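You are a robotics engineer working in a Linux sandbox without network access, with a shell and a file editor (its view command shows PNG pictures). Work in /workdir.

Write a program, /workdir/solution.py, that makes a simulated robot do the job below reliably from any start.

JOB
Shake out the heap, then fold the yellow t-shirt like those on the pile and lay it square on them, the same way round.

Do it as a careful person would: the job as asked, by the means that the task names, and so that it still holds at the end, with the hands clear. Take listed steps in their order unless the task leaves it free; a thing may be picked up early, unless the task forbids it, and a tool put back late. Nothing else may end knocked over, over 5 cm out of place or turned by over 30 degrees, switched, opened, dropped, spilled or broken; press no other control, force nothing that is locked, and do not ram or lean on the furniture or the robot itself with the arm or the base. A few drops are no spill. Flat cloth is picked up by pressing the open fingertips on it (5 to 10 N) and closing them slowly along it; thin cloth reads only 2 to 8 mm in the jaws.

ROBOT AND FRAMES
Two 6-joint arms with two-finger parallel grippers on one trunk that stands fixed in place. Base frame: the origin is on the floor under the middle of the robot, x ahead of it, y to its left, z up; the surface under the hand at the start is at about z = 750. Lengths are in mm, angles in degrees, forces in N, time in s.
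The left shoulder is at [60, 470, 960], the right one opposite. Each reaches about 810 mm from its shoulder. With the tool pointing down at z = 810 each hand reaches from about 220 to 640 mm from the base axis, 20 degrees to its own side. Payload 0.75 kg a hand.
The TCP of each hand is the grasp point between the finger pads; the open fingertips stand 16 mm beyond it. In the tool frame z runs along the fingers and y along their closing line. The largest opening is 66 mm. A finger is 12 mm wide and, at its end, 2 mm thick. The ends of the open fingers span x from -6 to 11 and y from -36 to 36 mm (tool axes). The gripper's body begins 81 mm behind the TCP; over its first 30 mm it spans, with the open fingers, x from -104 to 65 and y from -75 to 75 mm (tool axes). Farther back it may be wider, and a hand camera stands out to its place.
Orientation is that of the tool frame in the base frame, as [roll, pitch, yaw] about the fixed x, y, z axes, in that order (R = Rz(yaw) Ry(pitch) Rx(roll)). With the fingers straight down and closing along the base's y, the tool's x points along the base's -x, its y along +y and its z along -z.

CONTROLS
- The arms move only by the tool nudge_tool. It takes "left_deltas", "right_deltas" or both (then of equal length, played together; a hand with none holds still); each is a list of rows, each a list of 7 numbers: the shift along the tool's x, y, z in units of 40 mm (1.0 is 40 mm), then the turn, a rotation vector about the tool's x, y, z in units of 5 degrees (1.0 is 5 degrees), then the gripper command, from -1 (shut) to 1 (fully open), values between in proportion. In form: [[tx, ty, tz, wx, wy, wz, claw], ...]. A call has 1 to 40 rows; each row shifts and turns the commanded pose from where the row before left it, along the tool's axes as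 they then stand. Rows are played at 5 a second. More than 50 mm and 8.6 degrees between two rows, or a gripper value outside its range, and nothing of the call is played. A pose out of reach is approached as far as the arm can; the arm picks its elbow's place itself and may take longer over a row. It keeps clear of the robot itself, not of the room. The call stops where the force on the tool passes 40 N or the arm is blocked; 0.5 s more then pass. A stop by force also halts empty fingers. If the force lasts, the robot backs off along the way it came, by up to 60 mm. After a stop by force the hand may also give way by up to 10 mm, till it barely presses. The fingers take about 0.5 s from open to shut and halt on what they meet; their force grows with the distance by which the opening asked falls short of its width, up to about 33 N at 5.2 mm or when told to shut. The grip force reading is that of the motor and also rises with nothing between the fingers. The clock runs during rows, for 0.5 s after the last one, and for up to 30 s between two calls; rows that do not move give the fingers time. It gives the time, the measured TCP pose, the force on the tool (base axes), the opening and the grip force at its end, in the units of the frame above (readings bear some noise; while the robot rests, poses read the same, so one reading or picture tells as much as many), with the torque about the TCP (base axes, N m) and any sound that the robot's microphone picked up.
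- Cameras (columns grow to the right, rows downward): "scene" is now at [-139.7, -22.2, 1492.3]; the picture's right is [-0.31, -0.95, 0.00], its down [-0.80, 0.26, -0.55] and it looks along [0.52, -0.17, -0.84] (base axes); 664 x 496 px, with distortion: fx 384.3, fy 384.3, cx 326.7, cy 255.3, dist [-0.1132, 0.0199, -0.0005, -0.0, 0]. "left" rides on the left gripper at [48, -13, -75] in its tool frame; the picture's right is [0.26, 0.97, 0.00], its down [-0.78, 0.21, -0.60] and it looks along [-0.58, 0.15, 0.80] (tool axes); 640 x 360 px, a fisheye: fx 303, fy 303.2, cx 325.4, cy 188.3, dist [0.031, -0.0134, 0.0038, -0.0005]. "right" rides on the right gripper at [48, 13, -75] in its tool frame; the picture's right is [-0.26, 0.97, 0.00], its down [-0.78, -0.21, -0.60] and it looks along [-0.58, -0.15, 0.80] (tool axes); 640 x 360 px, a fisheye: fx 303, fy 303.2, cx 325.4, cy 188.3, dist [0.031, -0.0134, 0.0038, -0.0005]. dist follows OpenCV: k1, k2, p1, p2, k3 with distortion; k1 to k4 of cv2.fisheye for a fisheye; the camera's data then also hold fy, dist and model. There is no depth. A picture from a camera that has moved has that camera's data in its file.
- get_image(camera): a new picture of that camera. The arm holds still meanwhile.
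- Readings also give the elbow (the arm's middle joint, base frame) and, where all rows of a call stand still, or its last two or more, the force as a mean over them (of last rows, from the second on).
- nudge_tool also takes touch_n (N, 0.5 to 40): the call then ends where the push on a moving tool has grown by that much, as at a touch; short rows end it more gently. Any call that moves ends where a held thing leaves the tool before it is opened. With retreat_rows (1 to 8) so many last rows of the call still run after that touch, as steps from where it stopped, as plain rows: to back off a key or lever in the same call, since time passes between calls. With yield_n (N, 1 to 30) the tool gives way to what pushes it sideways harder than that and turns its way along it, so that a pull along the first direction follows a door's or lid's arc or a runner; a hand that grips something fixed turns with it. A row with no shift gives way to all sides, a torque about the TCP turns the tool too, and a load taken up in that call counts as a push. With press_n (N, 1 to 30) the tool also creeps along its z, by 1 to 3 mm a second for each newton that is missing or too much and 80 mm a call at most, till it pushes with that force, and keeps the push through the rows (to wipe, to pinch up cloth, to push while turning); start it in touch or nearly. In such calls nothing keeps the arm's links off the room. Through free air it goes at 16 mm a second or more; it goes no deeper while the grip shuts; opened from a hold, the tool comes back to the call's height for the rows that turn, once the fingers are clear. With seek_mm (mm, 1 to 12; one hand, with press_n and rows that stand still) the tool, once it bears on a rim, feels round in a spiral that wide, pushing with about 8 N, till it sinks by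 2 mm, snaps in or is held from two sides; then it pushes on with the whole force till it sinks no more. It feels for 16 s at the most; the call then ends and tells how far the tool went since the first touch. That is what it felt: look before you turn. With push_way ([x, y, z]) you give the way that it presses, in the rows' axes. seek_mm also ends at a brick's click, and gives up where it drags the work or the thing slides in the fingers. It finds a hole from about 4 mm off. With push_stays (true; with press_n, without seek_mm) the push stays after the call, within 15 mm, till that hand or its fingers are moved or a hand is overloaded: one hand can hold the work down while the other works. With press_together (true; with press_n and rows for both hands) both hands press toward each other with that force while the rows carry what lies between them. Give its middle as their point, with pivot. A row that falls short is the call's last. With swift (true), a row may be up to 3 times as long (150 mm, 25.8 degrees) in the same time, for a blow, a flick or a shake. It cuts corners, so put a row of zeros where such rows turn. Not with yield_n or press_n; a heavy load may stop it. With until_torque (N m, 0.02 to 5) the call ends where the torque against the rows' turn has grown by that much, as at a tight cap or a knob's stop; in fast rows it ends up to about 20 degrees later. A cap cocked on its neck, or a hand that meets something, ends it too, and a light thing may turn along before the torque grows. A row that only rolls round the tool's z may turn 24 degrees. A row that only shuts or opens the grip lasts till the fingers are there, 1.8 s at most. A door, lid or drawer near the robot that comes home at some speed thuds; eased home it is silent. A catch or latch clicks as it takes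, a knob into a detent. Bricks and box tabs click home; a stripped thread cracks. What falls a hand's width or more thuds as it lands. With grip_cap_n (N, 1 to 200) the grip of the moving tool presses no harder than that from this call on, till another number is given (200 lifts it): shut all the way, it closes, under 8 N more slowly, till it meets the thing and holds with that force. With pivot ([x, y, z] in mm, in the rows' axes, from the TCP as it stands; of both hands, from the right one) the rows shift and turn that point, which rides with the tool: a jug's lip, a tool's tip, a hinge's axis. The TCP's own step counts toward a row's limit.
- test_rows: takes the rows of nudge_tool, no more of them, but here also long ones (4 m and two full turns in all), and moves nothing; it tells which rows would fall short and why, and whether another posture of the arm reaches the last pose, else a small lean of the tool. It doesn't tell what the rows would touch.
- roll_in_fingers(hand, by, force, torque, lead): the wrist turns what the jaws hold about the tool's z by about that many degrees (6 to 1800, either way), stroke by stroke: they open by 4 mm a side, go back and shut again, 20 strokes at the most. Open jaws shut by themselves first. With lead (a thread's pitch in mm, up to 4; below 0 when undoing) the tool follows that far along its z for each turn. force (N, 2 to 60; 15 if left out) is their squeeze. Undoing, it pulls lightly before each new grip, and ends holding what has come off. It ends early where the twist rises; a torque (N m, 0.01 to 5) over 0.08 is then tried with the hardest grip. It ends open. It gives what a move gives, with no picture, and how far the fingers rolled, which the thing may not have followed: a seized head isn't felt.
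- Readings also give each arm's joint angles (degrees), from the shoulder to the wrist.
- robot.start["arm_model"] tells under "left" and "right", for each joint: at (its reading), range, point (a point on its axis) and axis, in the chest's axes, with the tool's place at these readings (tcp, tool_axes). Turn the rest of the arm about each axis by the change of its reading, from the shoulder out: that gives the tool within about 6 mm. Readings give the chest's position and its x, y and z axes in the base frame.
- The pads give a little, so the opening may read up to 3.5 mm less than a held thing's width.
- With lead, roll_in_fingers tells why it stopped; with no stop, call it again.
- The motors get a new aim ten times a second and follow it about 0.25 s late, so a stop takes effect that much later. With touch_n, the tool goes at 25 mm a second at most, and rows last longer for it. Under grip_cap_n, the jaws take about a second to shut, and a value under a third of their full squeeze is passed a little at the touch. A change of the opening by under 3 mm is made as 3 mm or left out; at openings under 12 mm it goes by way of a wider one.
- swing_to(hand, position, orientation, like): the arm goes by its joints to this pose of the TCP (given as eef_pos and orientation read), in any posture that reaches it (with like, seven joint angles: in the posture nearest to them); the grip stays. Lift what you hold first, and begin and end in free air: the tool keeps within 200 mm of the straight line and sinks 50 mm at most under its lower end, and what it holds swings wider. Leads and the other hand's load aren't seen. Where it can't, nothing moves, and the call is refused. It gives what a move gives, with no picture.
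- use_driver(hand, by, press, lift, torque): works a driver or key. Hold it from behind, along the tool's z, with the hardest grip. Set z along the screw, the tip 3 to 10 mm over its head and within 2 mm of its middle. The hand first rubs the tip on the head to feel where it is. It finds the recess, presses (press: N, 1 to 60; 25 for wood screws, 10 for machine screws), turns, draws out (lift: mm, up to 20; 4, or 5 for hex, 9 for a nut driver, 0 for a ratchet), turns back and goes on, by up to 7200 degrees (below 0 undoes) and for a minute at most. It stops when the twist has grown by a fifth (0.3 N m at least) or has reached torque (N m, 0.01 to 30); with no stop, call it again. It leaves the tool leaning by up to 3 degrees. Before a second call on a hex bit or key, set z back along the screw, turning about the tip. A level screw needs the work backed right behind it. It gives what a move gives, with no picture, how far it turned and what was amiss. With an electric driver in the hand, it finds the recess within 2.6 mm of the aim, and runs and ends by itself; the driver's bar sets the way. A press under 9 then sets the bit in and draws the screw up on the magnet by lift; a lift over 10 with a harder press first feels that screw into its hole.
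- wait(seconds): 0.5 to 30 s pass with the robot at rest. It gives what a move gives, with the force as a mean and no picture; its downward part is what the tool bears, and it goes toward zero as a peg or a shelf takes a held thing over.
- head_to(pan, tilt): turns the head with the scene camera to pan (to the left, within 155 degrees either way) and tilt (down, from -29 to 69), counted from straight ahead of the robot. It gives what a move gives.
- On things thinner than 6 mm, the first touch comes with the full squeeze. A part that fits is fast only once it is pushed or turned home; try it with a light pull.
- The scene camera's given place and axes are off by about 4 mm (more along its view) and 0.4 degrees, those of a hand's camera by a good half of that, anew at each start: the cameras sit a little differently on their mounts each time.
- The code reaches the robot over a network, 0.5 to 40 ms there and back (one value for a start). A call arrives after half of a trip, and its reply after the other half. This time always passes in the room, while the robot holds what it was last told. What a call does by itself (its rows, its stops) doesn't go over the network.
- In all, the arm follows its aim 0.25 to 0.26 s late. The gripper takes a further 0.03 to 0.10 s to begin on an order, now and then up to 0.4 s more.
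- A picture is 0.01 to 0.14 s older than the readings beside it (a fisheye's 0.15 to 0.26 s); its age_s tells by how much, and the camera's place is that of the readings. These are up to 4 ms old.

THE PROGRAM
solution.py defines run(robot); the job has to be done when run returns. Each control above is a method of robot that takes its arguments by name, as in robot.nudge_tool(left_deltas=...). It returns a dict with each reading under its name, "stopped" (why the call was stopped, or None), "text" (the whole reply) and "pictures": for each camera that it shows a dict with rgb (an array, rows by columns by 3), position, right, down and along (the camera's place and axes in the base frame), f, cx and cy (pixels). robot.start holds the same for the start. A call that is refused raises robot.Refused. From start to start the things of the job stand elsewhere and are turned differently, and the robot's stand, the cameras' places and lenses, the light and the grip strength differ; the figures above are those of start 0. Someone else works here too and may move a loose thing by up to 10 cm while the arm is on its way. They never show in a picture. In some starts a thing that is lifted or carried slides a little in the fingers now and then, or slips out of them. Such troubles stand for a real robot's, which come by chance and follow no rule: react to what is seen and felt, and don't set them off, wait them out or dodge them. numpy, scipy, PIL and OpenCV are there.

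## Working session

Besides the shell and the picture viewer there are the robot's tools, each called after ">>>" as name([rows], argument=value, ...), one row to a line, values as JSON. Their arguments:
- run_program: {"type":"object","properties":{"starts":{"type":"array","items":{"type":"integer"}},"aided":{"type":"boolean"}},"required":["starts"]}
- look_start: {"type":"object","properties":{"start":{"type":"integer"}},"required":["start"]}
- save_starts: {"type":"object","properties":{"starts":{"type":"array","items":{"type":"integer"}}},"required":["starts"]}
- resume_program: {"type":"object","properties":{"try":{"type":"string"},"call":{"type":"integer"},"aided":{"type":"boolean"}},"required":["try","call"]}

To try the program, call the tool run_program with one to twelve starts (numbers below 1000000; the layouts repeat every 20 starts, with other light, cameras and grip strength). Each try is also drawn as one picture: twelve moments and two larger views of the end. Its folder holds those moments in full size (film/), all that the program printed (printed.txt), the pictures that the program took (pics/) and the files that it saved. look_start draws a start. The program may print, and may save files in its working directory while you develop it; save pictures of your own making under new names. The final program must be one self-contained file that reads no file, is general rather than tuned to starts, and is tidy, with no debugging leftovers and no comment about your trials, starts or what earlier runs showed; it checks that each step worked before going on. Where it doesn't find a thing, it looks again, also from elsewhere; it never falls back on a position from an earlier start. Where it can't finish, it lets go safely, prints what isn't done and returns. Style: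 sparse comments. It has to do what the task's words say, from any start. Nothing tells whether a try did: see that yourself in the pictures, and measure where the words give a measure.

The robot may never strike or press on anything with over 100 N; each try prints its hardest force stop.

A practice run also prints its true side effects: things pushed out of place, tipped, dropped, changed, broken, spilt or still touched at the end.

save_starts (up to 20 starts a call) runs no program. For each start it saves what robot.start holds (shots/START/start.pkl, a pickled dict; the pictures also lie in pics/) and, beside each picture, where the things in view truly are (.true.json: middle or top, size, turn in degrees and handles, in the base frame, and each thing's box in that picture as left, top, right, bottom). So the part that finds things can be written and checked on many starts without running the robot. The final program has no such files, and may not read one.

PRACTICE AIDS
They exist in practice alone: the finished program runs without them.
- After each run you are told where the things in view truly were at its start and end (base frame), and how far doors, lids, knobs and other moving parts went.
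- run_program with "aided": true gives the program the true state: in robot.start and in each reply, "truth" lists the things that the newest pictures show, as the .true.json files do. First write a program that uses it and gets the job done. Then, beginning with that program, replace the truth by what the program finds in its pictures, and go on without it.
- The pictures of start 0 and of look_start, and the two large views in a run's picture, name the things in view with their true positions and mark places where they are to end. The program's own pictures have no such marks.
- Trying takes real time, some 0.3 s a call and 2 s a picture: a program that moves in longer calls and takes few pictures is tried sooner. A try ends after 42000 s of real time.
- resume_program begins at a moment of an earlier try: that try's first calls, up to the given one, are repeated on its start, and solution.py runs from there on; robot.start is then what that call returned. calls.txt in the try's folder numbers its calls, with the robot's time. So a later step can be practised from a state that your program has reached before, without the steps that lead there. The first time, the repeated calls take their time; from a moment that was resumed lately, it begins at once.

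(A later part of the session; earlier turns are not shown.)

>>> run_program(starts=[7,9,14,17,19,0,3,11,5,2,12,1], aided=true)

```text
start 7: the program ran to its end; ended at 35 s after 32 calls; force stops 1, the hardest at 42 N; side effects: none; picture: runs/033_start7/film.png
truly, at the start (base frame, mm): t-shirt middle [362.0, -95.0, 780.0], its own corners (two of the hem, then the upper outer ends) [[336.0, -97.0, 762.0], [355.0, -112.0, 751.0], [397.0, -195.0, 751.0], [362.0, 9.0, 766.0]], the middle of its top edge [417.0, -89.0, 752.0], 22% lying open; folded t-shirt middle [371.0, -383.0, 793.0], turned -73.0 degrees; folded t-shirt middle [373.0, -379.0, 772.0], turned -74.0 degrees; shirt board middle [371.0, -382.0, 756.0], turned -74.0 degrees
truly, at the end (base frame, mm): t-shirt middle [362.0, -95.0, 780.0], its own corners (two of the hem, then the upper outer ends) [[336.0, -97.0, 762.0], [355.0, -112.0, 751.0], [397.0, -195.0, 751.0], [362.0, 9.0, 766.0]], the middle of its top edge [417.0, -89.0, 752.0], 22% lying open; folded t-shirt middle [407.0, -368.0, 793.0], turned -70.0 degrees; folded t-shirt middle [409.0, -365.0, 772.0], turned -72.0 degrees; shirt board middle [407.0, -367.0, 756.0], turned -71.0 degrees

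start 9: the program ran to its end; ended at 31 s after 24 calls; force stops 0; side effects: pile board was pushed out of place; picture: runs/033_start9/film.png
truly, at the start (base frame, mm): t-shirt middle [445.0, -23.0, 780.0], its own corners (two of the hem, then the upper outer ends) [[419.0, -27.0, 762.0], [439.0, -40.0, 751.0], [488.0, -120.0, 751.0], [436.0, 81.0, 766.0]], the middle of its top edge [499.0, -13.0, 752.0], 22% lying open; folded t-shirt middle [382.0, -354.0, 793.0], turned -94.0 degrees; folded t-shirt middle [384.0, -356.0, 772.0], turned -95.0 degrees; shirt board middle [382.0, -352.0, 756.0], turned -94.0 degrees
truly, at the end (base frame, mm): t-shirt middle [445.0, -23.0, 780.0], its own corners (two of the hem, then the upper outer ends) [[419.0, -27.0, 762.0], [439.0, -40.0, 751.0], [488.0, -120.0, 751.0], [436.0, 81.0, 766.0]], the middle of its top edge [499.0, -13.0, 752.0], 22% lying open; folded t-shirt middle [439.0, -375.0, 793.0], turned -103.0 degrees; folded t-shirt middle [439.0, -378.0, 772.0], turned -104.0 degrees; shirt board middle [438.0, -373.0, 756.0], turned -103.0 degrees

start 14: the program ran to its end; ended at 26 s after 22 calls; force stops 0; side effects: none; picture: runs/033_start14/film.png
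truly, at the start (base frame, mm): t-shirt middle [444.0, -133.0, 780.0], its own corners (two of the hem, then the upper outer ends) [[420.0, -144.0, 762.0], [443.0, -152.0, 751.0], [511.0, -215.0, 751.0], [408.0, -36.0, 766.0]], the middle of its top edge [493.0, -109.0, 752.0], 22% lying open; folded t-shirt middle [383.0, -439.0, 793.0], turned -80.0 degrees; folded t-shirt middle [386.0, -432.0, 772.0], turned -81.0 degrees; shirt board middle [382.0, -438.0, 756.0], turned -80.0 degrees
truly, at the end (base frame, mm): t-shirt middle [444.0, -133.0, 780.0], its own corners (two of the hem, then the upper outer ends) [[420.0, -144.0, 762.0], [443.0, -152.0, 751.0], [511.0, -215.0, 751.0], [408.0, -36.0, 766.0]], the middle of its top edge [493.0, -109.0, 752.0], 22% lying open; folded t-shirt middle [439.0, -428.0, 793.0], turned -80.0 degrees; folded t-shirt middle [437.0, -421.0, 772.0], turned -81.0 degrees; shirt board middle [423.0, -430.0, 756.0], turned -80.0 degrees

start 17: the program ran to its end; ended at 24 s after 20 calls; force stops 0; side effects: none; picture: runs/033_start17/film.png
truly, at the start (base frame, mm): t-shirt middle [382.0, 61.0, 780.0], its own corners (two of the hem, then the upper outer ends) [[360.0, 46.0, 762.0], [384.0, 42.0, 751.0], [462.0, -10.0, 751.0], [331.0, 151.0, 766.0]], the middle of its top edge [427.0, 92.0, 752.0], 22% lying open; folded t-shirt middle [408.0, -328.0, 793.0], turned -86.0 degrees; folded t-shirt middle [412.0, -325.0, 772.0], turned -88.0 degrees; shirt board middle [407.0, -327.0, 756.0], turned -87.0 degrees
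truly, at the end (base frame, mm): t-shirt middle [382.0, 61.0, 780.0], its own corners (two of the hem, then the upper outer ends) [[360.0, 46.0, 762.0], [384.0, 42.0, 751.0], [462.0, -10.0, 751.0], [331.0, 151.0, 766.0]], the middle of its top edge [427.0, 92.0, 752.0], 22% lying open; folded t-shirt middle [470.0, -324.0, 793.0], turned -86.0 degrees; folded t-shirt middle [467.0, -320.0, 772.0], turned -87.0 degrees; shirt board middle [449.0, -324.0, 756.0], turned -86.0 degrees

start 19: the program ran to its end; ended at 29 s after 28 calls; force stops 0; side effects: none; picture: runs/033_start19/film.png
truly, at the start (base frame, mm): t-shirt middle [450.0, -186.0, 780.0], its own corners (two of the hem, then the upper outer ends) [[423.0, -186.0, 762.0], [441.0, -203.0, 751.0], [472.0, -290.0, 751.0], [462.0, -83.0, 766.0]], the middle of its top edge [504.0, -188.0, 752.0], 22% lying open; folded t-shirt middle [401.0, -467.0, 793.0], turned -90.0 degrees; folded t-shirt middle [403.0, -467.0, 772.0], turned -91.0 degrees; shirt board middle [401.0, -466.0, 756.0], turned -91.0 degrees
truly, at the end (base frame, mm): t-shirt middle [450.0, -186.0, 780.0], its own corners (two of the hem, then the upper outer ends) [[423.0, -186.0, 762.0], [441.0, -203.0, 751.0], [472.0, -290.0, 751.0], [462.0, -83.0, 766.0]], the middle of its top edge [504.0, -188.0, 752.0], 22% lying open; folded t-shirt middle [435.0, -472.0, 793.0], turned -93.0 degrees; folded t-shirt middle [433.0, -473.0, 772.0], turned -94.0 degrees; shirt board middle [420.0, -469.0, 756.0], turned -93.0 degrees

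start 0: the program ran to its end; ended at 31 s after 30 calls; force stops 0; side effects: none; picture: runs/033_start0/film.png
truly, at the start (base frame, mm): t-shirt middle [338.0, -33.0, 780.0], its own corners (two of the hem, then the upper outer ends) [[312.0, -38.0, 762.0], [333.0, -50.0, 751.0], [383.0, -129.0, 751.0], [327.0, 71.0, 766.0]], the middle of its top edge [391.0, -21.0, 752.0], 22% lying open; folded t-shirt middle [400.0, -419.0, 793.0], turned -99.0 degrees; folded t-shirt middle [401.0, -425.0, 772.0], turned -100.0 degrees; shirt board middle [400.0, -417.0, 756.0], turned -99.0 degrees
truly, at the end (base frame, mm): t-shirt middle [338.0, -33.0, 780.0], its own corners (two of the hem, then the upper outer ends) [[312.0, -38.0, 762.0], [333.0, -50.0, 751.0], [383.0, -129.0, 751.0], [327.0, 71.0, 766.0]], the middle of its top edge [391.0, -21.0, 752.0], 22% lying open; folded t-shirt middle [446.0, -428.0, 793.0], turned -100.0 degrees; folded t-shirt middle [447.0, -434.0, 772.0], turned -101.0 degrees; shirt board middle [446.0, -427.0, 756.0], turned -100.0 degrees

start 3: the program ran to its end; ended at 33 s after 32 calls; force stops 0; side effects: pile board was pushed out of place; picture: runs/033_start3/film.png
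truly, at the start (base frame, mm): t-shirt middle [410.0, -9.0, 780.0], its own corners (two of the hem, then the upper outer ends) [[392.0, -28.0, 762.0], [416.0, -27.0, 751.0], [502.0, -63.0, 751.0], [343.0, 70.0, 766.0]], the middle of its top edge [448.0, 31.0, 752.0], 21% lying open; folded t-shirt middle [420.0, -435.0, 793.0], turned -60.0 degrees; folded t-shirt middle [420.0, -437.0, 772.0], turned -62.0 degrees; shirt board middle [419.0, -434.0, 756.0], turned -61.0 degrees
truly, at the end (base frame, mm): t-shirt middle [410.0, -9.0, 780.0], its own corners (two of the hem, then the upper outer ends) [[392.0, -28.0, 762.0], [416.0, -27.0, 751.0], [502.0, -63.0, 751.0], [343.0, 70.0, 766.0]], the middle of its top edge [448.0, 31.0, 752.0], 21% lying open; folded t-shirt middle [470.0, -408.0, 793.0], turned -59.0 degrees; folded t-shirt middle [470.0, -410.0, 772.0], turned -60.0 degrees; shirt board middle [469.0, -407.0, 756.0], turned -60.0 degrees

start 11: the program ran to its end; ended at 27 s after 22 calls; force stops 0; side effects: none; picture: runs/033_start11/film.png
truly, at the start (base frame, mm): t-shirt middle [330.0, 48.0, 780.0], its own corners (two of the hem, then the upper outer ends) [[306.0, 37.0, 762.0], [329.0, 30.0, 751.0], [395.0, -36.0, 751.0], [296.0, 146.0, 766.0]], the middle of its top edge [380.0, 71.0, 752.0], 22% lying open; folded t-shirt middle [424.0, -392.0, 793.0], turned -80.0 degrees; folded t-shirt middle [427.0, -385.0, 772.0], turned -81.0 degrees; shirt board middle [423.0, -391.0, 756.0], turned -80.0 degrees
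truly, at the end (base frame, mm): t-shirt middle [330.0, 48.0, 780.0], its own corners (two of the hem, then the upper outer ends) [[306.0, 37.0, 762.0], [329.0, 30.0, 751.0], [395.0, -36.0, 751.0], [296.0, 146.0, 766.0]], the middle of its top edge [380.0, 71.0, 752.0], 22% lying open; folded t-shirt middle [480.0, -382.0, 793.0], turned -80.0 degrees; folded t-shirt middle [477.0, -375.0, 772.0], turned -81.0 degrees; shirt board middle [463.0, -383.0, 756.0], turned -80.0 degrees

start 5: the program ran to its end; ended at 30 s after 28 calls; force stops 0; side effects: pile board was pushed out of place; picture: runs/033_start5/film.png
truly, at the start (base frame, mm): t-shirt middle [483.0, 81.0, 780.0], its own corners (two of the hem, then the upper outer ends) [[458.0, 71.0, 762.0], [481.0, 63.0, 751.0], [546.0, -4.0, 751.0], [451.0, 180.0, 766.0]], the middle of its top edge [533.0, 103.0, 752.0], 22% lying open; folded t-shirt middle [436.0, -307.0, 793.0], turned -93.0 degrees; folded t-shirt middle [437.0, -309.0, 772.0], turned -94.0 degrees; shirt board middle [435.0, -306.0, 756.0], turned -93.0 degrees
truly, at the end (base frame, mm): t-shirt middle [483.0, 81.0, 780.0], its own corners (two of the hem, then the upper outer ends) [[458.0, 71.0, 762.0], [481.0, 63.0, 751.0], [546.0, -4.0, 751.0], [451.0, 180.0, 766.0]], the middle of its top edge [533.0, 103.0, 752.0], 22% lying open; folded t-shirt middle [495.0, -312.0, 793.0], turned -94.0 degrees; folded t-shirt middle [497.0, -315.0, 772.0], turned -96.0 degrees; shirt board middle [495.0, -310.0, 756.0], turned -95.0 degrees

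start 2: the program ran to its end; ended at 31 s after 23 calls; force stops 0; side effects: pile board was pushed out of place; picture: runs/033_start2/film.png
truly, at the start (base frame, mm): t-shirt middle [489.0, 43.0, 780.0], its own corners (two of the hem, then the upper outer ends) [[464.0, 37.0, 762.0], [485.0, 25.0, 751.0], [540.0, -51.0, 751.0], [473.0, 146.0, 766.0]], the middle of its top edge [543.0, 57.0, 752.0], 22% lying open; folded t-shirt middle [426.0, -332.0, 793.0], turned -120.0 degrees; folded t-shirt middle [426.0, -328.0, 772.0], turned -122.0 degrees; shirt board middle [427.0, -331.0, 756.0], turned -121.0 degrees
truly, at the end (base frame, mm): t-shirt middle [489.0, 43.0, 780.0], its own corners (two of the hem, then the upper outer ends) [[464.0, 37.0, 762.0], [485.0, 25.0, 751.0], [540.0, -51.0, 751.0], [473.0, 146.0, 766.0]], the middle of its top edge [543.0, 57.0, 752.0], 22% lying open; folded t-shirt middle [474.0, -366.0, 793.0], turned -123.0 degrees; folded t-shirt middle [474.0, -362.0, 772.0], turned -124.0 degrees; shirt board middle [475.0, -365.0, 756.0], turned -123.0 degrees

start 12: the program ran to its end; ended at 25 s after 20 calls; force stops 0; side effects: none; picture: runs/033_start12/film.png
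truly, at the start (base frame, mm): t-shirt middle [497.0, 61.0, 780.0], its own corners (two of the hem, then the upper outer ends) [[472.0, 55.0, 762.0], [493.0, 43.0, 751.0], [548.0, -33.0, 751.0], [481.0, 164.0, 766.0]], the middle of its top edge [551.0, 75.0, 752.0], 22% lying open; folded t-shirt middle [419.0, -235.0, 793.0], turned -62.0 degrees; folded t-shirt middle [419.0, -237.0, 772.0], turned -63.0 degrees; shirt board middle [418.0, -234.0, 756.0], turned -63.0 degrees
truly, at the end (base frame, mm): t-shirt middle [497.0, 61.0, 780.0], its own corners (two of the hem, then the upper outer ends) [[472.0, 55.0, 762.0], [493.0, 43.0, 751.0], [548.0, -33.0, 751.0], [481.0, 164.0, 766.0]], the middle of its top edge [551.0, 75.0, 752.0], 22% lying open; folded t-shirt middle [462.0, -205.0, 793.0], turned -58.0 degrees; folded t-shirt middle [457.0, -210.0, 772.0], turned -59.0 degrees; shirt board middle [447.0, -213.0, 756.0], turned -59.0 degrees

start 1: the program ran to its end; ended at 30 s after 30 calls; force stops 0; side effects: pile board was pushed out of place; picture: runs/033_start1/film.png
truly, at the start (base frame, mm): t-shirt middle [488.0, -6.0, 780.0], its own corners (two of the hem, then the upper outer ends) [[462.0, -9.0, 762.0], [482.0, -23.0, 751.0], [527.0, -105.0, 751.0], [484.0, 98.0, 766.0]], the middle of its top edge [542.0, 2.0, 752.0], 22% lying open; folded t-shirt middle [458.0, -376.0, 793.0], turned -65.0 degrees; folded t-shirt middle [459.0, -378.0, 772.0], turned -66.0 degrees; shirt board middle [457.0, -375.0, 756.0], turned -65.0 degrees
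truly, at the end (base frame, mm): t-shirt middle [488.0, -6.0, 780.0], its own corners (two of the hem, then the upper outer ends) [[462.0, -9.0, 762.0], [482.0, -23.0, 751.0], [527.0, -105.0, 751.0], [484.0, 98.0, 766.0]], the middle of its top edge [542.0, 2.0, 752.0], 22% lying open; folded t-shirt middle [500.0, -340.0, 793.0], turned -55.0 degrees; folded t-shirt middle [499.0, -342.0, 772.0], turned -57.0 degrees; shirt board middle [499.0, -339.0, 756.0], turned -56.0 degrees
```

```bash
cd /workdir; for s in 7 9 14 17 19 0 3 11 5 2 12 1; do echo "== $s"; grep -E "^METHOD|^  P|MOVED" runs/033_start$s/log.txt | cut -c1-130 | tr '\n' ';' | sed 's/;METHOD/\nMETHOD/g; s/  */ /g; s/stopped in row//g; s/(right hand)//g' | cut -c1-620; echo; done
```

```text
== 7
METHOD 0 dist 197.5 off 12.0; P down [-19. 757.] F [ 1. -1.] 3.0 ; P -9 [ -9. 757.] F [-5. -1.] 3.0 ; P -5 [ -5. 757.] F [-6. -0.] 2.0 ; P -1 [ -3. 757.] F [-8. -0.] 6.0 ; P 3 [ -2. 757.] F [-11. -1.] 10.0 ; P 7 [ -2. 757.] F [-14. -1.] 16.0 ; P 11 [ -1. 757.] F [-19. -1.] 24.0 ; P 15 [ -0. 757.] F [-22. -0.] 29.0 ; P 19 [ -1. 757.] F [-1. 0.] 5.0  1 : the force on the tool passed its limit at 42 N (the reading; MOVED 0.0
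METHOD 1 dist 198.7 off 13.6; P down [-24. 755.] F [ 1. -2.] 3.0 ; P touch [ -6. 752.] F [3. 1.] -2.0  2 : the force on the tool changed by as much as was asked; the ; P push [ 18. 757.] F [-11. -2.] 6.0 ; MOVED 20.0
METHOD 2 dist 218.4 off 13.3; P down [-24. 755.] F [ 1. -0.] 3.0 ; P touch [ -5. 751.] F [ 3. -1.] 4.0  2 : the force on the tool changed by as much as was asked; the ; P push [ 17. 761.] F [-9. 1.] 3.0 ; MOVED 19.0;

== 9
METHOD 1 dist 256.8 off -44.6; P down [-20. 758.] F [1. 1.] 4.0 ; P touch [ -5. 756.] F [0. 0.] 4.0  2 : the force on the tool changed by as much as was asked; the ; P push [ 22. 760.] F [-9. -4.] 2.0 ; MOVED 22.0
METHOD 2 dist 278.5 off -45.5; P down [-24. 754.] F [2. 0.] 2.0 ; P touch [ -9. 750.] F [4. 1.] 4.0  2 : the force on the tool changed by as much as was asked; the ; P push [ 16. 760.] F [-8. -4.] 2.0 ; MOVED 19.0
METHOD 3 dist 295.2 off -45.9; P down [-22. 754.] F [1. 0.] 3.0 ; P ramp [ 16. 758.] F [-7. -4.] 4.0 ; MOVED 17.0;

== 14
METHOD 2 dist 203.1 off 18.5; P down [-19. 758.] F [ 0. -1.] 4.0 ; P touch [ -4. 755.] F [ 4. -0.] -1.0  2 : the force on the tool changed by as much as was asked; the ; P push [ 23. 765.] F [-8. 0.] 6.0 ; MOVED 2.0
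METHOD 3 dist 205.0 off 18.1; P down [-24. 756.] F [ 1. -2.] 4.0 ; P ramp [ 16. 760.] F [-9. 1.] 1.0 ; MOVED 20.0
METHOD 4 dist 224.4 off 16.6; P down [-24. 755.] F [ 1. -1.] 3.0 ; P yield [ 16. 758.] F [-7. 1.] -1.0 ; MOVED 19.0;

== 17
METHOD 3 dist 239.5 off -20.7; P down [-19. 757.] F [ 2. -0.] 2.0 ; P ramp [ 20. 762.] F [-10. -1.] 5.0 ; MOVED 20.0
METHOD 4 dist 258.2 off -17.6; P down [-20. 758.] F [1. 0.] 2.0 ; P yield [ 21. 761.] F [-8. 0.] 2.0 ; MOVED 22.0
METHOD 5 dist 279.5 off -16.3; P down [-20. 764.] F [1. 0.] 2.0 ; P high [ 23. 767.] F [-7. -0.] 2.0 ; MOVED 0.0;

== 19
METHOD 4 dist 216.7 off -13.3; P down [-19. 758.] F [1. 0.] 3.0 ; P yield [ 17. 761.] F [-13. -1.] 4.0 ; MOVED 18.0
METHOD 5 dist 236.1 off -14.7; P down [-20. 766.] F [1. 0.] 3.0 ; P high [ 24. 770.] F [-6. -0.] 3.0 ; MOVED 1.0
METHOD 0 dist 237.1 off -14.6; P down [-21. 765.] F [1. 1.] 4.0 ; P -9 [-12. 766.] F [-4. 0.] 2.0 ; P -5 [ -7. 766.] F [-5. 1.] 2.0 ; P -1 [ -3. 766.] F [-4. -0.] 3.0 ; P 3 [ 1. 766.] F [-6. 1.] 2.0 ; P 7 [ 5. 767.] F [-5. -0.] 3.0 ; P 11 [ 8. 766.] F [-5. -1.] 2.0 ; P 15 [ 13. 766.] F [-5. 0.] 2.0 ; P 19 [ 17. 765.] F [-6. -1.] 3.0 ; P 23 [ 21. 765.] F [-6. 1.] 2.0 ; MOVED 0.0;

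== 0
METHOD 5 dist 245.3 off -36.4; P down [-23. 757.] F [0. 2.] 2.0 ; P high [ 20. 760.] F [-9. -2.] 3.0 ; MOVED 23.0
METHOD 0 dist 264.8 off -34.5; P down [-22. 759.] F [2. 1.] 3.0 ; P -9 [-12. 759.] F [-5. -2.] 2.0 ; P -5 [ -8. 757.] F [-5. -2.] 3.0 ; P -1 [ -4. 757.] F [-5. -2.] 2.0 ; P 3 [ -3. 757.] F [-8. -1.] 3.0 ; P 7 [ -2. 757.] F [-10. -2.] 7.0 ; P 11 [ -1. 757.] F [-15. -2.] 12.0 ; P 15 [ -1. 757.] F [-18. -4.] 16.0 ; P 19 [ -0. 757.] F [-23. -4.] 22.0 ; P 23 [ 0. 757.] F [-26. -6.] 26.0 ; MOVED 4.0
METHOD 1 dist 268.5 off -34.2; P down [-20. 759.] F [2. 0.] 3.0 ; P touch [ -3. 755.] F [2. 1.] 2.0  2 : the force on the tool changed by as much as was asked; the ; P push [ 18. 761.] F [-12. -3.] 4.0 ; MOVED 21.0;

== 3
METHOD 0 dist 271.9 off 42.2; P down [-16. 756.] F [ 0. -1.] 3.0 ; P -9 [ -5. 756.] F [-4. 3.] 3.0 ; P -5 [ -5. 756.] F [-5. 3.] 3.0 ; P -1 [ -4. 756.] F [-10. 2.] 11.0 ; P 3 [ -3. 756.] F [-12. 2.] 8.0 ; P 7 [ -3. 756.] F [-17. 2.] 20.0 ; P 11 [ -2. 756.] F [-21. 3.] 20.0 ; P 15 [ 2. 756.] F [-13. 2.] 12.0 ; P 19 [ 10. 756.] F [-15. 4.] 15.0 ; P 23 [ 10. 756.] F [-19. 3.] 19.0 ; MOVED 12.0
METHOD 1 dist 280.1 off 40.3; P down [-19. 756.] F [-0. -1.] 3.0 ; P touch [ -5. 754.] F [ 2. -2.] 2.0  2 : the force on the tool changed by as much as was asked; the ; P push [ 21. 758.] F [-10. 4.] 4.0 ; MOVED 24.0
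METHOD 2 dist 302.0 off 38.9; P down [-25. 754.] F [ 0. -1.] 3.0 ; P touch [ -6. 751.] F [ 3. -2.] 3.0  2 : the force on the tool changed by as much as was asked; the ; P push [ 17. 759.] F [-11. 3.] 4.0 ; MOVED 21.0;

== 11
METHOD 2 dist 242.5 off 6.0; P down [-19. 758.] F [2. 1.] 3.0 ; P touch [ -3. 754.] F [ 3. -1.] -2.0  2 : the force on the tool changed by as much as was asked; the ; P push [ 25. 765.] F [-6. -0.] 2.0 ; MOVED 5.0
METHOD 3 dist 247.6 off 5.8; P down [-24. 753.] F [1. 1.] 5.0 ; P ramp [ 18. 758.] F [-11. -1.] 6.0 ; MOVED 19.0
METHOD 4 dist 266.8 off 5.5; P down [-26. 756.] F [ 2. -1.] 4.0 ; P yield [ 14. 757.] F [1. 1.] -6.0 ; MOVED 16.0;

== 5
METHOD 4 dist 324.9 off -43.4; P down [-20. 757.] F [0. 2.] 3.0 ; P yield [ 19. 756.] F [-9. -2.] 3.0 ; MOVED 23.0
METHOD 5 dist 343.5 off -41.9; P down [-22. 760.] F [ 1. -0.] 3.0 ; P high [ 25. 764.] F [-6. -4.] 2.0 ; MOVED 22.0
METHOD 0 dist 360.6 off -39.6; P down [-22. 762.] F [0. 1.] 3.0 ; P -9 [-13. 760.] F [-5. -3.] 2.0 ; P -5 [ -9. 760.] F [-5. -3.] 1.0 ; P -1 [ -4. 760.] F [-7. -4.] 3.0 ; P 3 [ -4. 759.] F [-8. -4.] 4.0 ; P 7 [ -4. 759.] F [-12. -4.] 6.0 ; P 11 [ -3. 759.] F [-14. -5.] 7.0 ; P 15 [ 3. 759.] F [-13. -5.] 5.0 ; P 19 [ 7. 759.] F [-11. -2.] 5.0 ; P 23 [ 12. 759.] F [-10. -3.] 2.0 ; MOVED 15.0;

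== 2
METHOD 1 dist 366.0 off -72.0; P down [-22. 760.] F [1. 2.] 3.0 ; P touch [ -2. 756.] F [-10. -9.] 6.0 ; P push [ 21. 762.] F [-6. -6.] 1.0 ; MOVED 21.0
METHOD 2 dist 373.3 off -69.8; P down [-22. 759.] F [1. 2.] 3.0 ; P touch [ -2. 754.] F [-1. -2.] 1.0  2 : the force on the tool changed by as much as was asked; the ; P push [ 24. 764.] F [-2. -5.] 0.0 ; MOVED 18.0
METHOD 3 dist 381.8 off -68.3; P down [-25. 751.] F [1. 1.] 3.0 ; P ramp [ 18. 756.] F [-7. -7.] 3.0 ; MOVED 19.0;

== 12
METHOD 3 dist 296.2 off -1.5; P down [-17. 758.] F [ 1. -0.] 3.0 ; P ramp [ 28. 764.] F [-7. -1.] 3.0 ; MOVED 17.0
METHOD 4 dist 314.7 off 0.9; P down [-18. 758.] F [ 2. -1.] 4.0 ; P yield [ 20. 759.] F [-11. -1.] 3.0 ; MOVED 18.0
METHOD 5 dist 334.6 off 3.3; P down [-20. 765.] F [ 2. -1.] 3.0 ; P high [ 25. 767.] F [-9. -0.] 2.0 ; MOVED 0.0;

== 1
METHOD 5 dist 296.1 off 24.3; P down [-20. 759.] F [ 2. -1.] 2.0 ; P high [ 23. 759.] F [-9. 1.] 3.0 ; MOVED 23.0
METHOD 0 dist 318.4 off 25.2; P down [-20. 759.] F [ 1. -1.] 3.0 ; P -9 [-11. 758.] F [-7. 2.] 2.0 ; P -5 [ -6. 757.] F [-7. 1.] 2.0 ; P -1 [ -5. 757.] F [-10. 2.] 5.0 ; P 3 [ -3. 757.] F [-13. 4.] 10.0 ; P 7 [ -3. 757.] F [-18. 5.] 16.0 ; P 11 [ -2. 757.] F [-23. 7.] 21.0 ; P 15 [ -1. 757.] F [-25. 7.] 23.0 ; P 19 [ 13. 757.] F [-10. 2.] 6.0 ; P 23 [ 13. 757.] F [-18. 2.] 13.0 ; MOVED 13.0
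METHOD 1 dist 333.7 off 27.8; P down [-19. 761.] F [ 2. -1.] 2.0 ; P touch [ -5. 756.] F [ 3. -2.] 4.0  2 : the force on the tool changed by as much as was asked; the ; P push [ 18. 760.] F [-10. 2.] 2.0 ; MOVED 19.0;
```

```bash
cd /workdir && ls m && wc -l m/*.py && cat m/build.py && cat m/a_base.py
```

```text
a_base.py
b2_board.py
b_vis.py
build.py
c_push.py
d_job.py
d_job_029.bak
dbg.py
dry.py
dry6.py
dry7.py
dry8.py
dry9.py
fake.py
hang.py
lab.py
pic.py
r_fold.py
r_probe.py
r_push.py
r_t5.py
raw.py
reg.py
res.py
seq.py
sk.py
st.py
t_board.py
t_board2.py
t_plan.py
t_reg.py
t_table.py
t_tilt.py
t_tip.py
tv.py
x10.py
x11.py
x6.py
x7.py
x8.py
x9.py
   229 m/a_base.py
    53 m/b2_board.py
   234 m/b_vis.py
     8 m/build.py
   108 m/c_push.py
   399 m/d_job.py
    55 m/dbg.py
    35 m/dry.py
    19 m/dry6.py
    20 m/dry7.py
    19 m/dry8.py
    19 m/dry9.py
    23 m/fake.py
    28 m/hang.py
    14 m/lab.py
    21 m/pic.py
   106 m/r_fold.py
    14 m/r_probe.py
    30 m/r_push.py
     8 m/r_t5.py
    15 m/raw.py
    45 m/reg.py
    12 m/res.py
    29 m/seq.py
    18 m/sk.py
    13 m/st.py
    16 m/t_board.py
    11 m/t_board2.py
    30 m/t_plan.py
    21 m/t_reg.py
    15 m/t_table.py
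    20 m/t_tilt.py
    26 m/t_tip.py
    15 m/tv.py
   135 m/x10.py
   133 m/x11.py
   106 m/x6.py
   105 m/x7.py
    81 m/x8.py
   130 m/x9.py
  2418 total
import sys
parts=['a_base','b_vis','b2_board','c_push','d_job']
T=[open(f'/workdir/m/{p}.py').read() for p in parts]
if sys.argv[1]=='final':
    s='\n'.join(l for l in ''.join(T).split('\n') if not l.endswith('#D'))
else:
    s=''.join(T[:-1])+open('/workdir/m/dbg.py').read()+T[-1]+''.join('\n'+open(f).read() for f in sys.argv[2:])
open('/workdir/solution.py','w').write(s)
"""Shakes out a heaped t-shirt, folds it and lays it on the pile."""
import re

import cv2
import numpy as np
from scipy import ndimage as ndi
from scipy.optimize import least_squares
from scipy.spatial.transform import Rotation as Rot

TABLE, PILE_TOP = 750, 804
HANDS = ('left', 'right')
SIDE = {'left': 1, 'right': -1}
SHOULDER = {h: np.array([60., 470 * SIDE[h], 960]) for h in HANDS}
TIP, WRIST = 16, 216
HAND_BODY = np.array([[x, s * y, -97] for x, y in ((-104, 25), (-30, 75), (30, 75), (65, 25)) for s in (-1, 1)])


class Trouble(Exception):
    pass


# ---------------------------------------------------------------- geometry

def dirv(a):
    return np.array([np.cos(np.radians(a)), np.sin(np.radians(a))])


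def axes(a):
    return dirv(a), dirv(a + 90)


def heading(v):
    return np.degrees(np.arctan2(v[1], v[0]))


def wrap(a, period=360):
    return (a + period / 2) % period - period / 2


def turned(v, a):
    c, s = np.cos(np.radians(a)), np.sin(np.radians(a))
    return np.stack([c * v[..., 0] - s * v[..., 1], s * v[..., 0] + c * v[..., 1]], -1)


def v3(xy, z=0):
    return np.array([xy[0], xy[1], z], float)


def rot(axis, deg):
    return Rot.from_rotvec(np.asarray(axis, float) * np.radians(deg)).as_matrix()


def blend(R0, R1, f):
    return Rot.from_rotvec(Rot.from_matrix(R1 @ R0.T).as_rotvec() * f).as_matrix() @ R0


def tool(a, pitch, side=0):
    """Fingers leaning toward heading a and closing across it, then tipped sideways."""
    return rot(v3(dirv(a)), side) @ rot([0, 0, 1], a) @ rot([0, -1, 0], pitch) @ np.diag([-1., 1, -1])


def sideways(h, a, tilt, roll):
    """Fingers leaning in from the hand's own side of an axis a; they close across that axis at roll 0 and 180."""
    return tool(a - SIDE[h] * 90, tilt) @ rot([0, 0, 1], SIDE[h] * (90 - roll))


def dipped(R, inward, deg):
    """R tipped so that its outer fingertip sinks and the inner one rises."""
    axis = np.cross(R[:, 1] * np.sign(R[:2, 1] @ inward), [0, 0, 1])
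    return rot(axis / np.linalg.norm(axis), deg) @ R


def radial(h, p):
    return heading(np.asarray(p)[:2] - SHOULDER[h][:2])


def reachable(h, p, R):
    """Whether fingertip poses are clear of the joints' limits, the straight wrist and the robot's platform."""
    z = R[..., 2]
    w = p - WRIST * z - SHOULDER[h]
    d = np.linalg.norm(w, axis=-1)
    turn, rise = np.arctan2(w[..., 1], w[..., 0]), np.arcsin(w[..., 2] / d)
    bend = np.arccos(np.minimum(d / 606, 1))
    fore = np.stack([np.cos(rise - bend) * np.cos(turn), np.cos(rise - bend) * np.sin(turn), np.sin(rise - bend)], -1)
    across = np.stack([-np.sin(turn), np.cos(turn), 0 * turn], -1)
    hinge = np.cross(fore, z)
    pitch = np.degrees(np.arccos((fore * z).sum(-1).clip(-1, 1)))
    twist = np.degrees(np.arctan2((z * across).sum(-1), (hinge * across).sum(-1)))
    roll = np.degrees(np.arctan2((hinge * R[..., 0]).sum(-1), (hinge * R[..., 1]).sum(-1)))
    body = np.asarray(p)[..., None, :] + HAND_BODY @ np.swapaxes(R, -1, -2)
    clear = ((body[..., 0] > 188) | (body[..., 2] > 860)).all(-1) & ((w[..., 0] > 160) | (w[..., 2] > -70))
    return ((d < 596) & (d > 170) & (np.degrees(rise + bend) > 11) & (pitch > 12) & (pitch < 120)
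            & (abs(twist) < 130) & (abs(roll) < 168) & clear)


LEANS = np.array([np.eye(3)] + [rot(v3(dirv(a)), t) for t in range(2, 72, 2) for a in range(0, 360, 10)])


def fit(h, p, R, opening=None):
    """The reachable pose at p, or just short of it, whose orientation is nearest to R."""
    for short in range(0, 31, 3):
        q = np.array(p, float) - v3(short * dirv(radial(h, p)))
        ok = reachable(h, q, LEANS @ R)
        if ok.any():
            if short: print('SHORT', h, short, np.array(p, float))  #D
            return q, LEANS[ok.argmax()] @ R, opening
    raise Trouble('a place is out of reach')


def distance(h, p):
    return np.linalg.norm(np.asarray(p)[..., :2] - SHOULDER[h][:2], axis=-1)


def outward(h, p, pitch=0, opening=None):
    """A pose at p that leans away from the shoulder, by pitch if the arm can."""
    options = np.array([tool(radial(h, p), t) for t in sorted(range(75), key=lambda t: abs(t - pitch))])
    return fit(h, p, options[reachable(h, np.array(p, float), options).argmax()], opening)


# ---------------------------------------------------------------- arms

class Arms:
    """Moves the fingertips through poses (place, orientation, opening) in the base frame."""

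    def __init__(self, robot):
        self.robot, self.state = robot, robot.start
        self.aim = {h: self.pose(h) for h in HANDS}
        self.opening = {h: self.width(h) for h in HANDS}
        self.adrift = set()

    def pose(self, h):
        R = Rot.from_euler('xyz', self.state[h + '_orientation'], degrees=True).as_matrix()
        return self.state[h + '_eef_pos'] + TIP * R[:, 2], R

    def lag(self, h):
        return self.pose(h)[0] - self.aim[h][0]

    def width(self, h):
        return self.state[h + '_gripper_width']

    def picture(self, camera='scene'):
        return self.robot.get_image(camera=camera)['pictures'][camera]

    def steps(self, h, goal, count):
        (p0, R0), (p1, R1, opening) = self.aim[h], goal
        w0, w1 = self.opening[h], self.opening[h] if opening is None else opening
        for k in np.arange(1, count + 1) / count:
            (p, R), after = self.aim[h], (p0 + k * (p1 - p0), blend(R0, R1, k))
            self.aim[h], self.opening[h] = after, w0 + k * (w1 - w0)
            shift = R.T @ (after[0] - p - TIP * (after[1][:, 2] - R[:, 2]))
            turn = np.degrees(Rot.from_matrix(R.T @ after[1]).as_rotvec())
            row = [*(shift / 40).tolist(), *(turn / 5).tolist(), float(np.clip(self.opening[h] / 33 - 1, -1, 1))]
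            yield row, (*after, self.opening[h])

    def move(self, *legs, swift=False, touching=False, **feel):
        """A leg gives each hand a pose or a function for one, and may give its least 'rows' or its longest 'step'."""
        used = [h for h in HANDS if any(h in leg for leg in legs)]
        holding = [h for h in used if self.holds(h)]
        plan, scale = {h: [] for h in used}, 3 if swift else 1
        for leg in legs:
            goals = {h: leg.get(h, (*self.aim[h], None)) for h in used}
            goals = {h: g(self, h) if callable(g) else g for h, g in goals.items()}
            count = leg.get('rows', 1)
            for h, (p, R, _) in goals.items():
                p0, R0 = self.aim[h]
                way = np.linalg.norm(p - p0 - TIP * (R[:, 2] - R0[:, 2]))
                turn = np.degrees(Rot.from_matrix(R0.T @ R).magnitude())
                count = max(count, way / leg.get('step', 46 * scale), turn / (8.3 * scale))
            for h in used:
                plan[h] += self.steps(h, goals[h], int(np.ceil(count - 1e-6)))
        for i in range(0, len(plan[used[0]]), 40):
            rows = {h + '_deltas': [row for row, _ in plan[h][i:i + 40]] for h in used}
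            self.state = self.robot.nudge_tool(swift=swift, **rows, **feel)
            stop = self.state['stopped'] or ''
            short = re.search(r'out of reach.*?row (\d+).*?short by ([\d.]+)', self.state['text'])
            if not stop and not short:
                continue
            done = i + int((re.findall(r'in row (\d+)', stop) or [short[1] if short else 1])[0]) - 1
            for h in used:
                self.aim[h], self.opening[h] = self.pose(h), plan[h][done][1][2]
            self.adrift.update(used)
            if touching and stop:
                return
            if any(self.opening[h] == 0 and not self.holds(h) for h in holding):
                raise Trouble('the cloth slipped from a hand')
            if stop and 'left the tool' not in stop or short and float(short[2]) > 45:
                raise Trouble(stop or 'a move fell short')
            rest = [{h: plan[h][k][1] for h in used} for k in range(done + bool(short), len(plan[used[0]]))]
            return rest and self.move(*rest, swift=swift, touching=touching)

    def holds(self, h):
        return self.opening[h] == 0 and self.width(h) > 0.6

    def softness(self, h):
        """Millimetres the hand yields upward per newton."""
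        return 0.35 + 1.0 * (max(0, distance(h, self.aim[h][0]) - 400) / 300) ** 2

    def press(self, hands, force=10):
        for _ in range(10):
            missing = {h: force - max(self.state[h + '_contact_force'][2], 2) for h in hands}
            down = {h: v3(-0.25 * dirv(radial(h, self.aim[h][0])), -1) for h in hands}
            leg = {h: by(down[h] * (f + 1) * self.softness(h)) for h, f in missing.items() if f > 2}
            if not leg:
                return
            self.move(leg, touching=True)
        raise Trouble('the fingers found nothing to press on')

    def park(self, hands=HANDS):
        rest = {h: (np.array([290., SIDE[h] * 500, 1030]), tool(-SIDE[h] * 10, 0), 46) for h in hands}
        for h in sorted(self.adrift & set(hands)):
            p, R, _ = rest[h]
            self.state = self.robot.swing_to(
                hand=h, position=(p - TIP * R[:, 2]).tolist(), like=[0, 0, 0, 95, 0, 85, 0],
                orientation=Rot.from_matrix(R).as_euler('xyz', degrees=True).tolist())
            self.aim[h] = p, R
            self.adrift.remove(h)
        self.move(rest, swift=True)


def by(shift=(0, 0, 0), opening=None, back=0):
    def goal(arms, h):
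        p, R = arms.aim[h]
        return fit(h, p + shift - back * R[:, 2], R, opening)
    return goal


def each(goal, hands=HANDS, **options):
    return dict({h: goal for h in hands}, **options)
```

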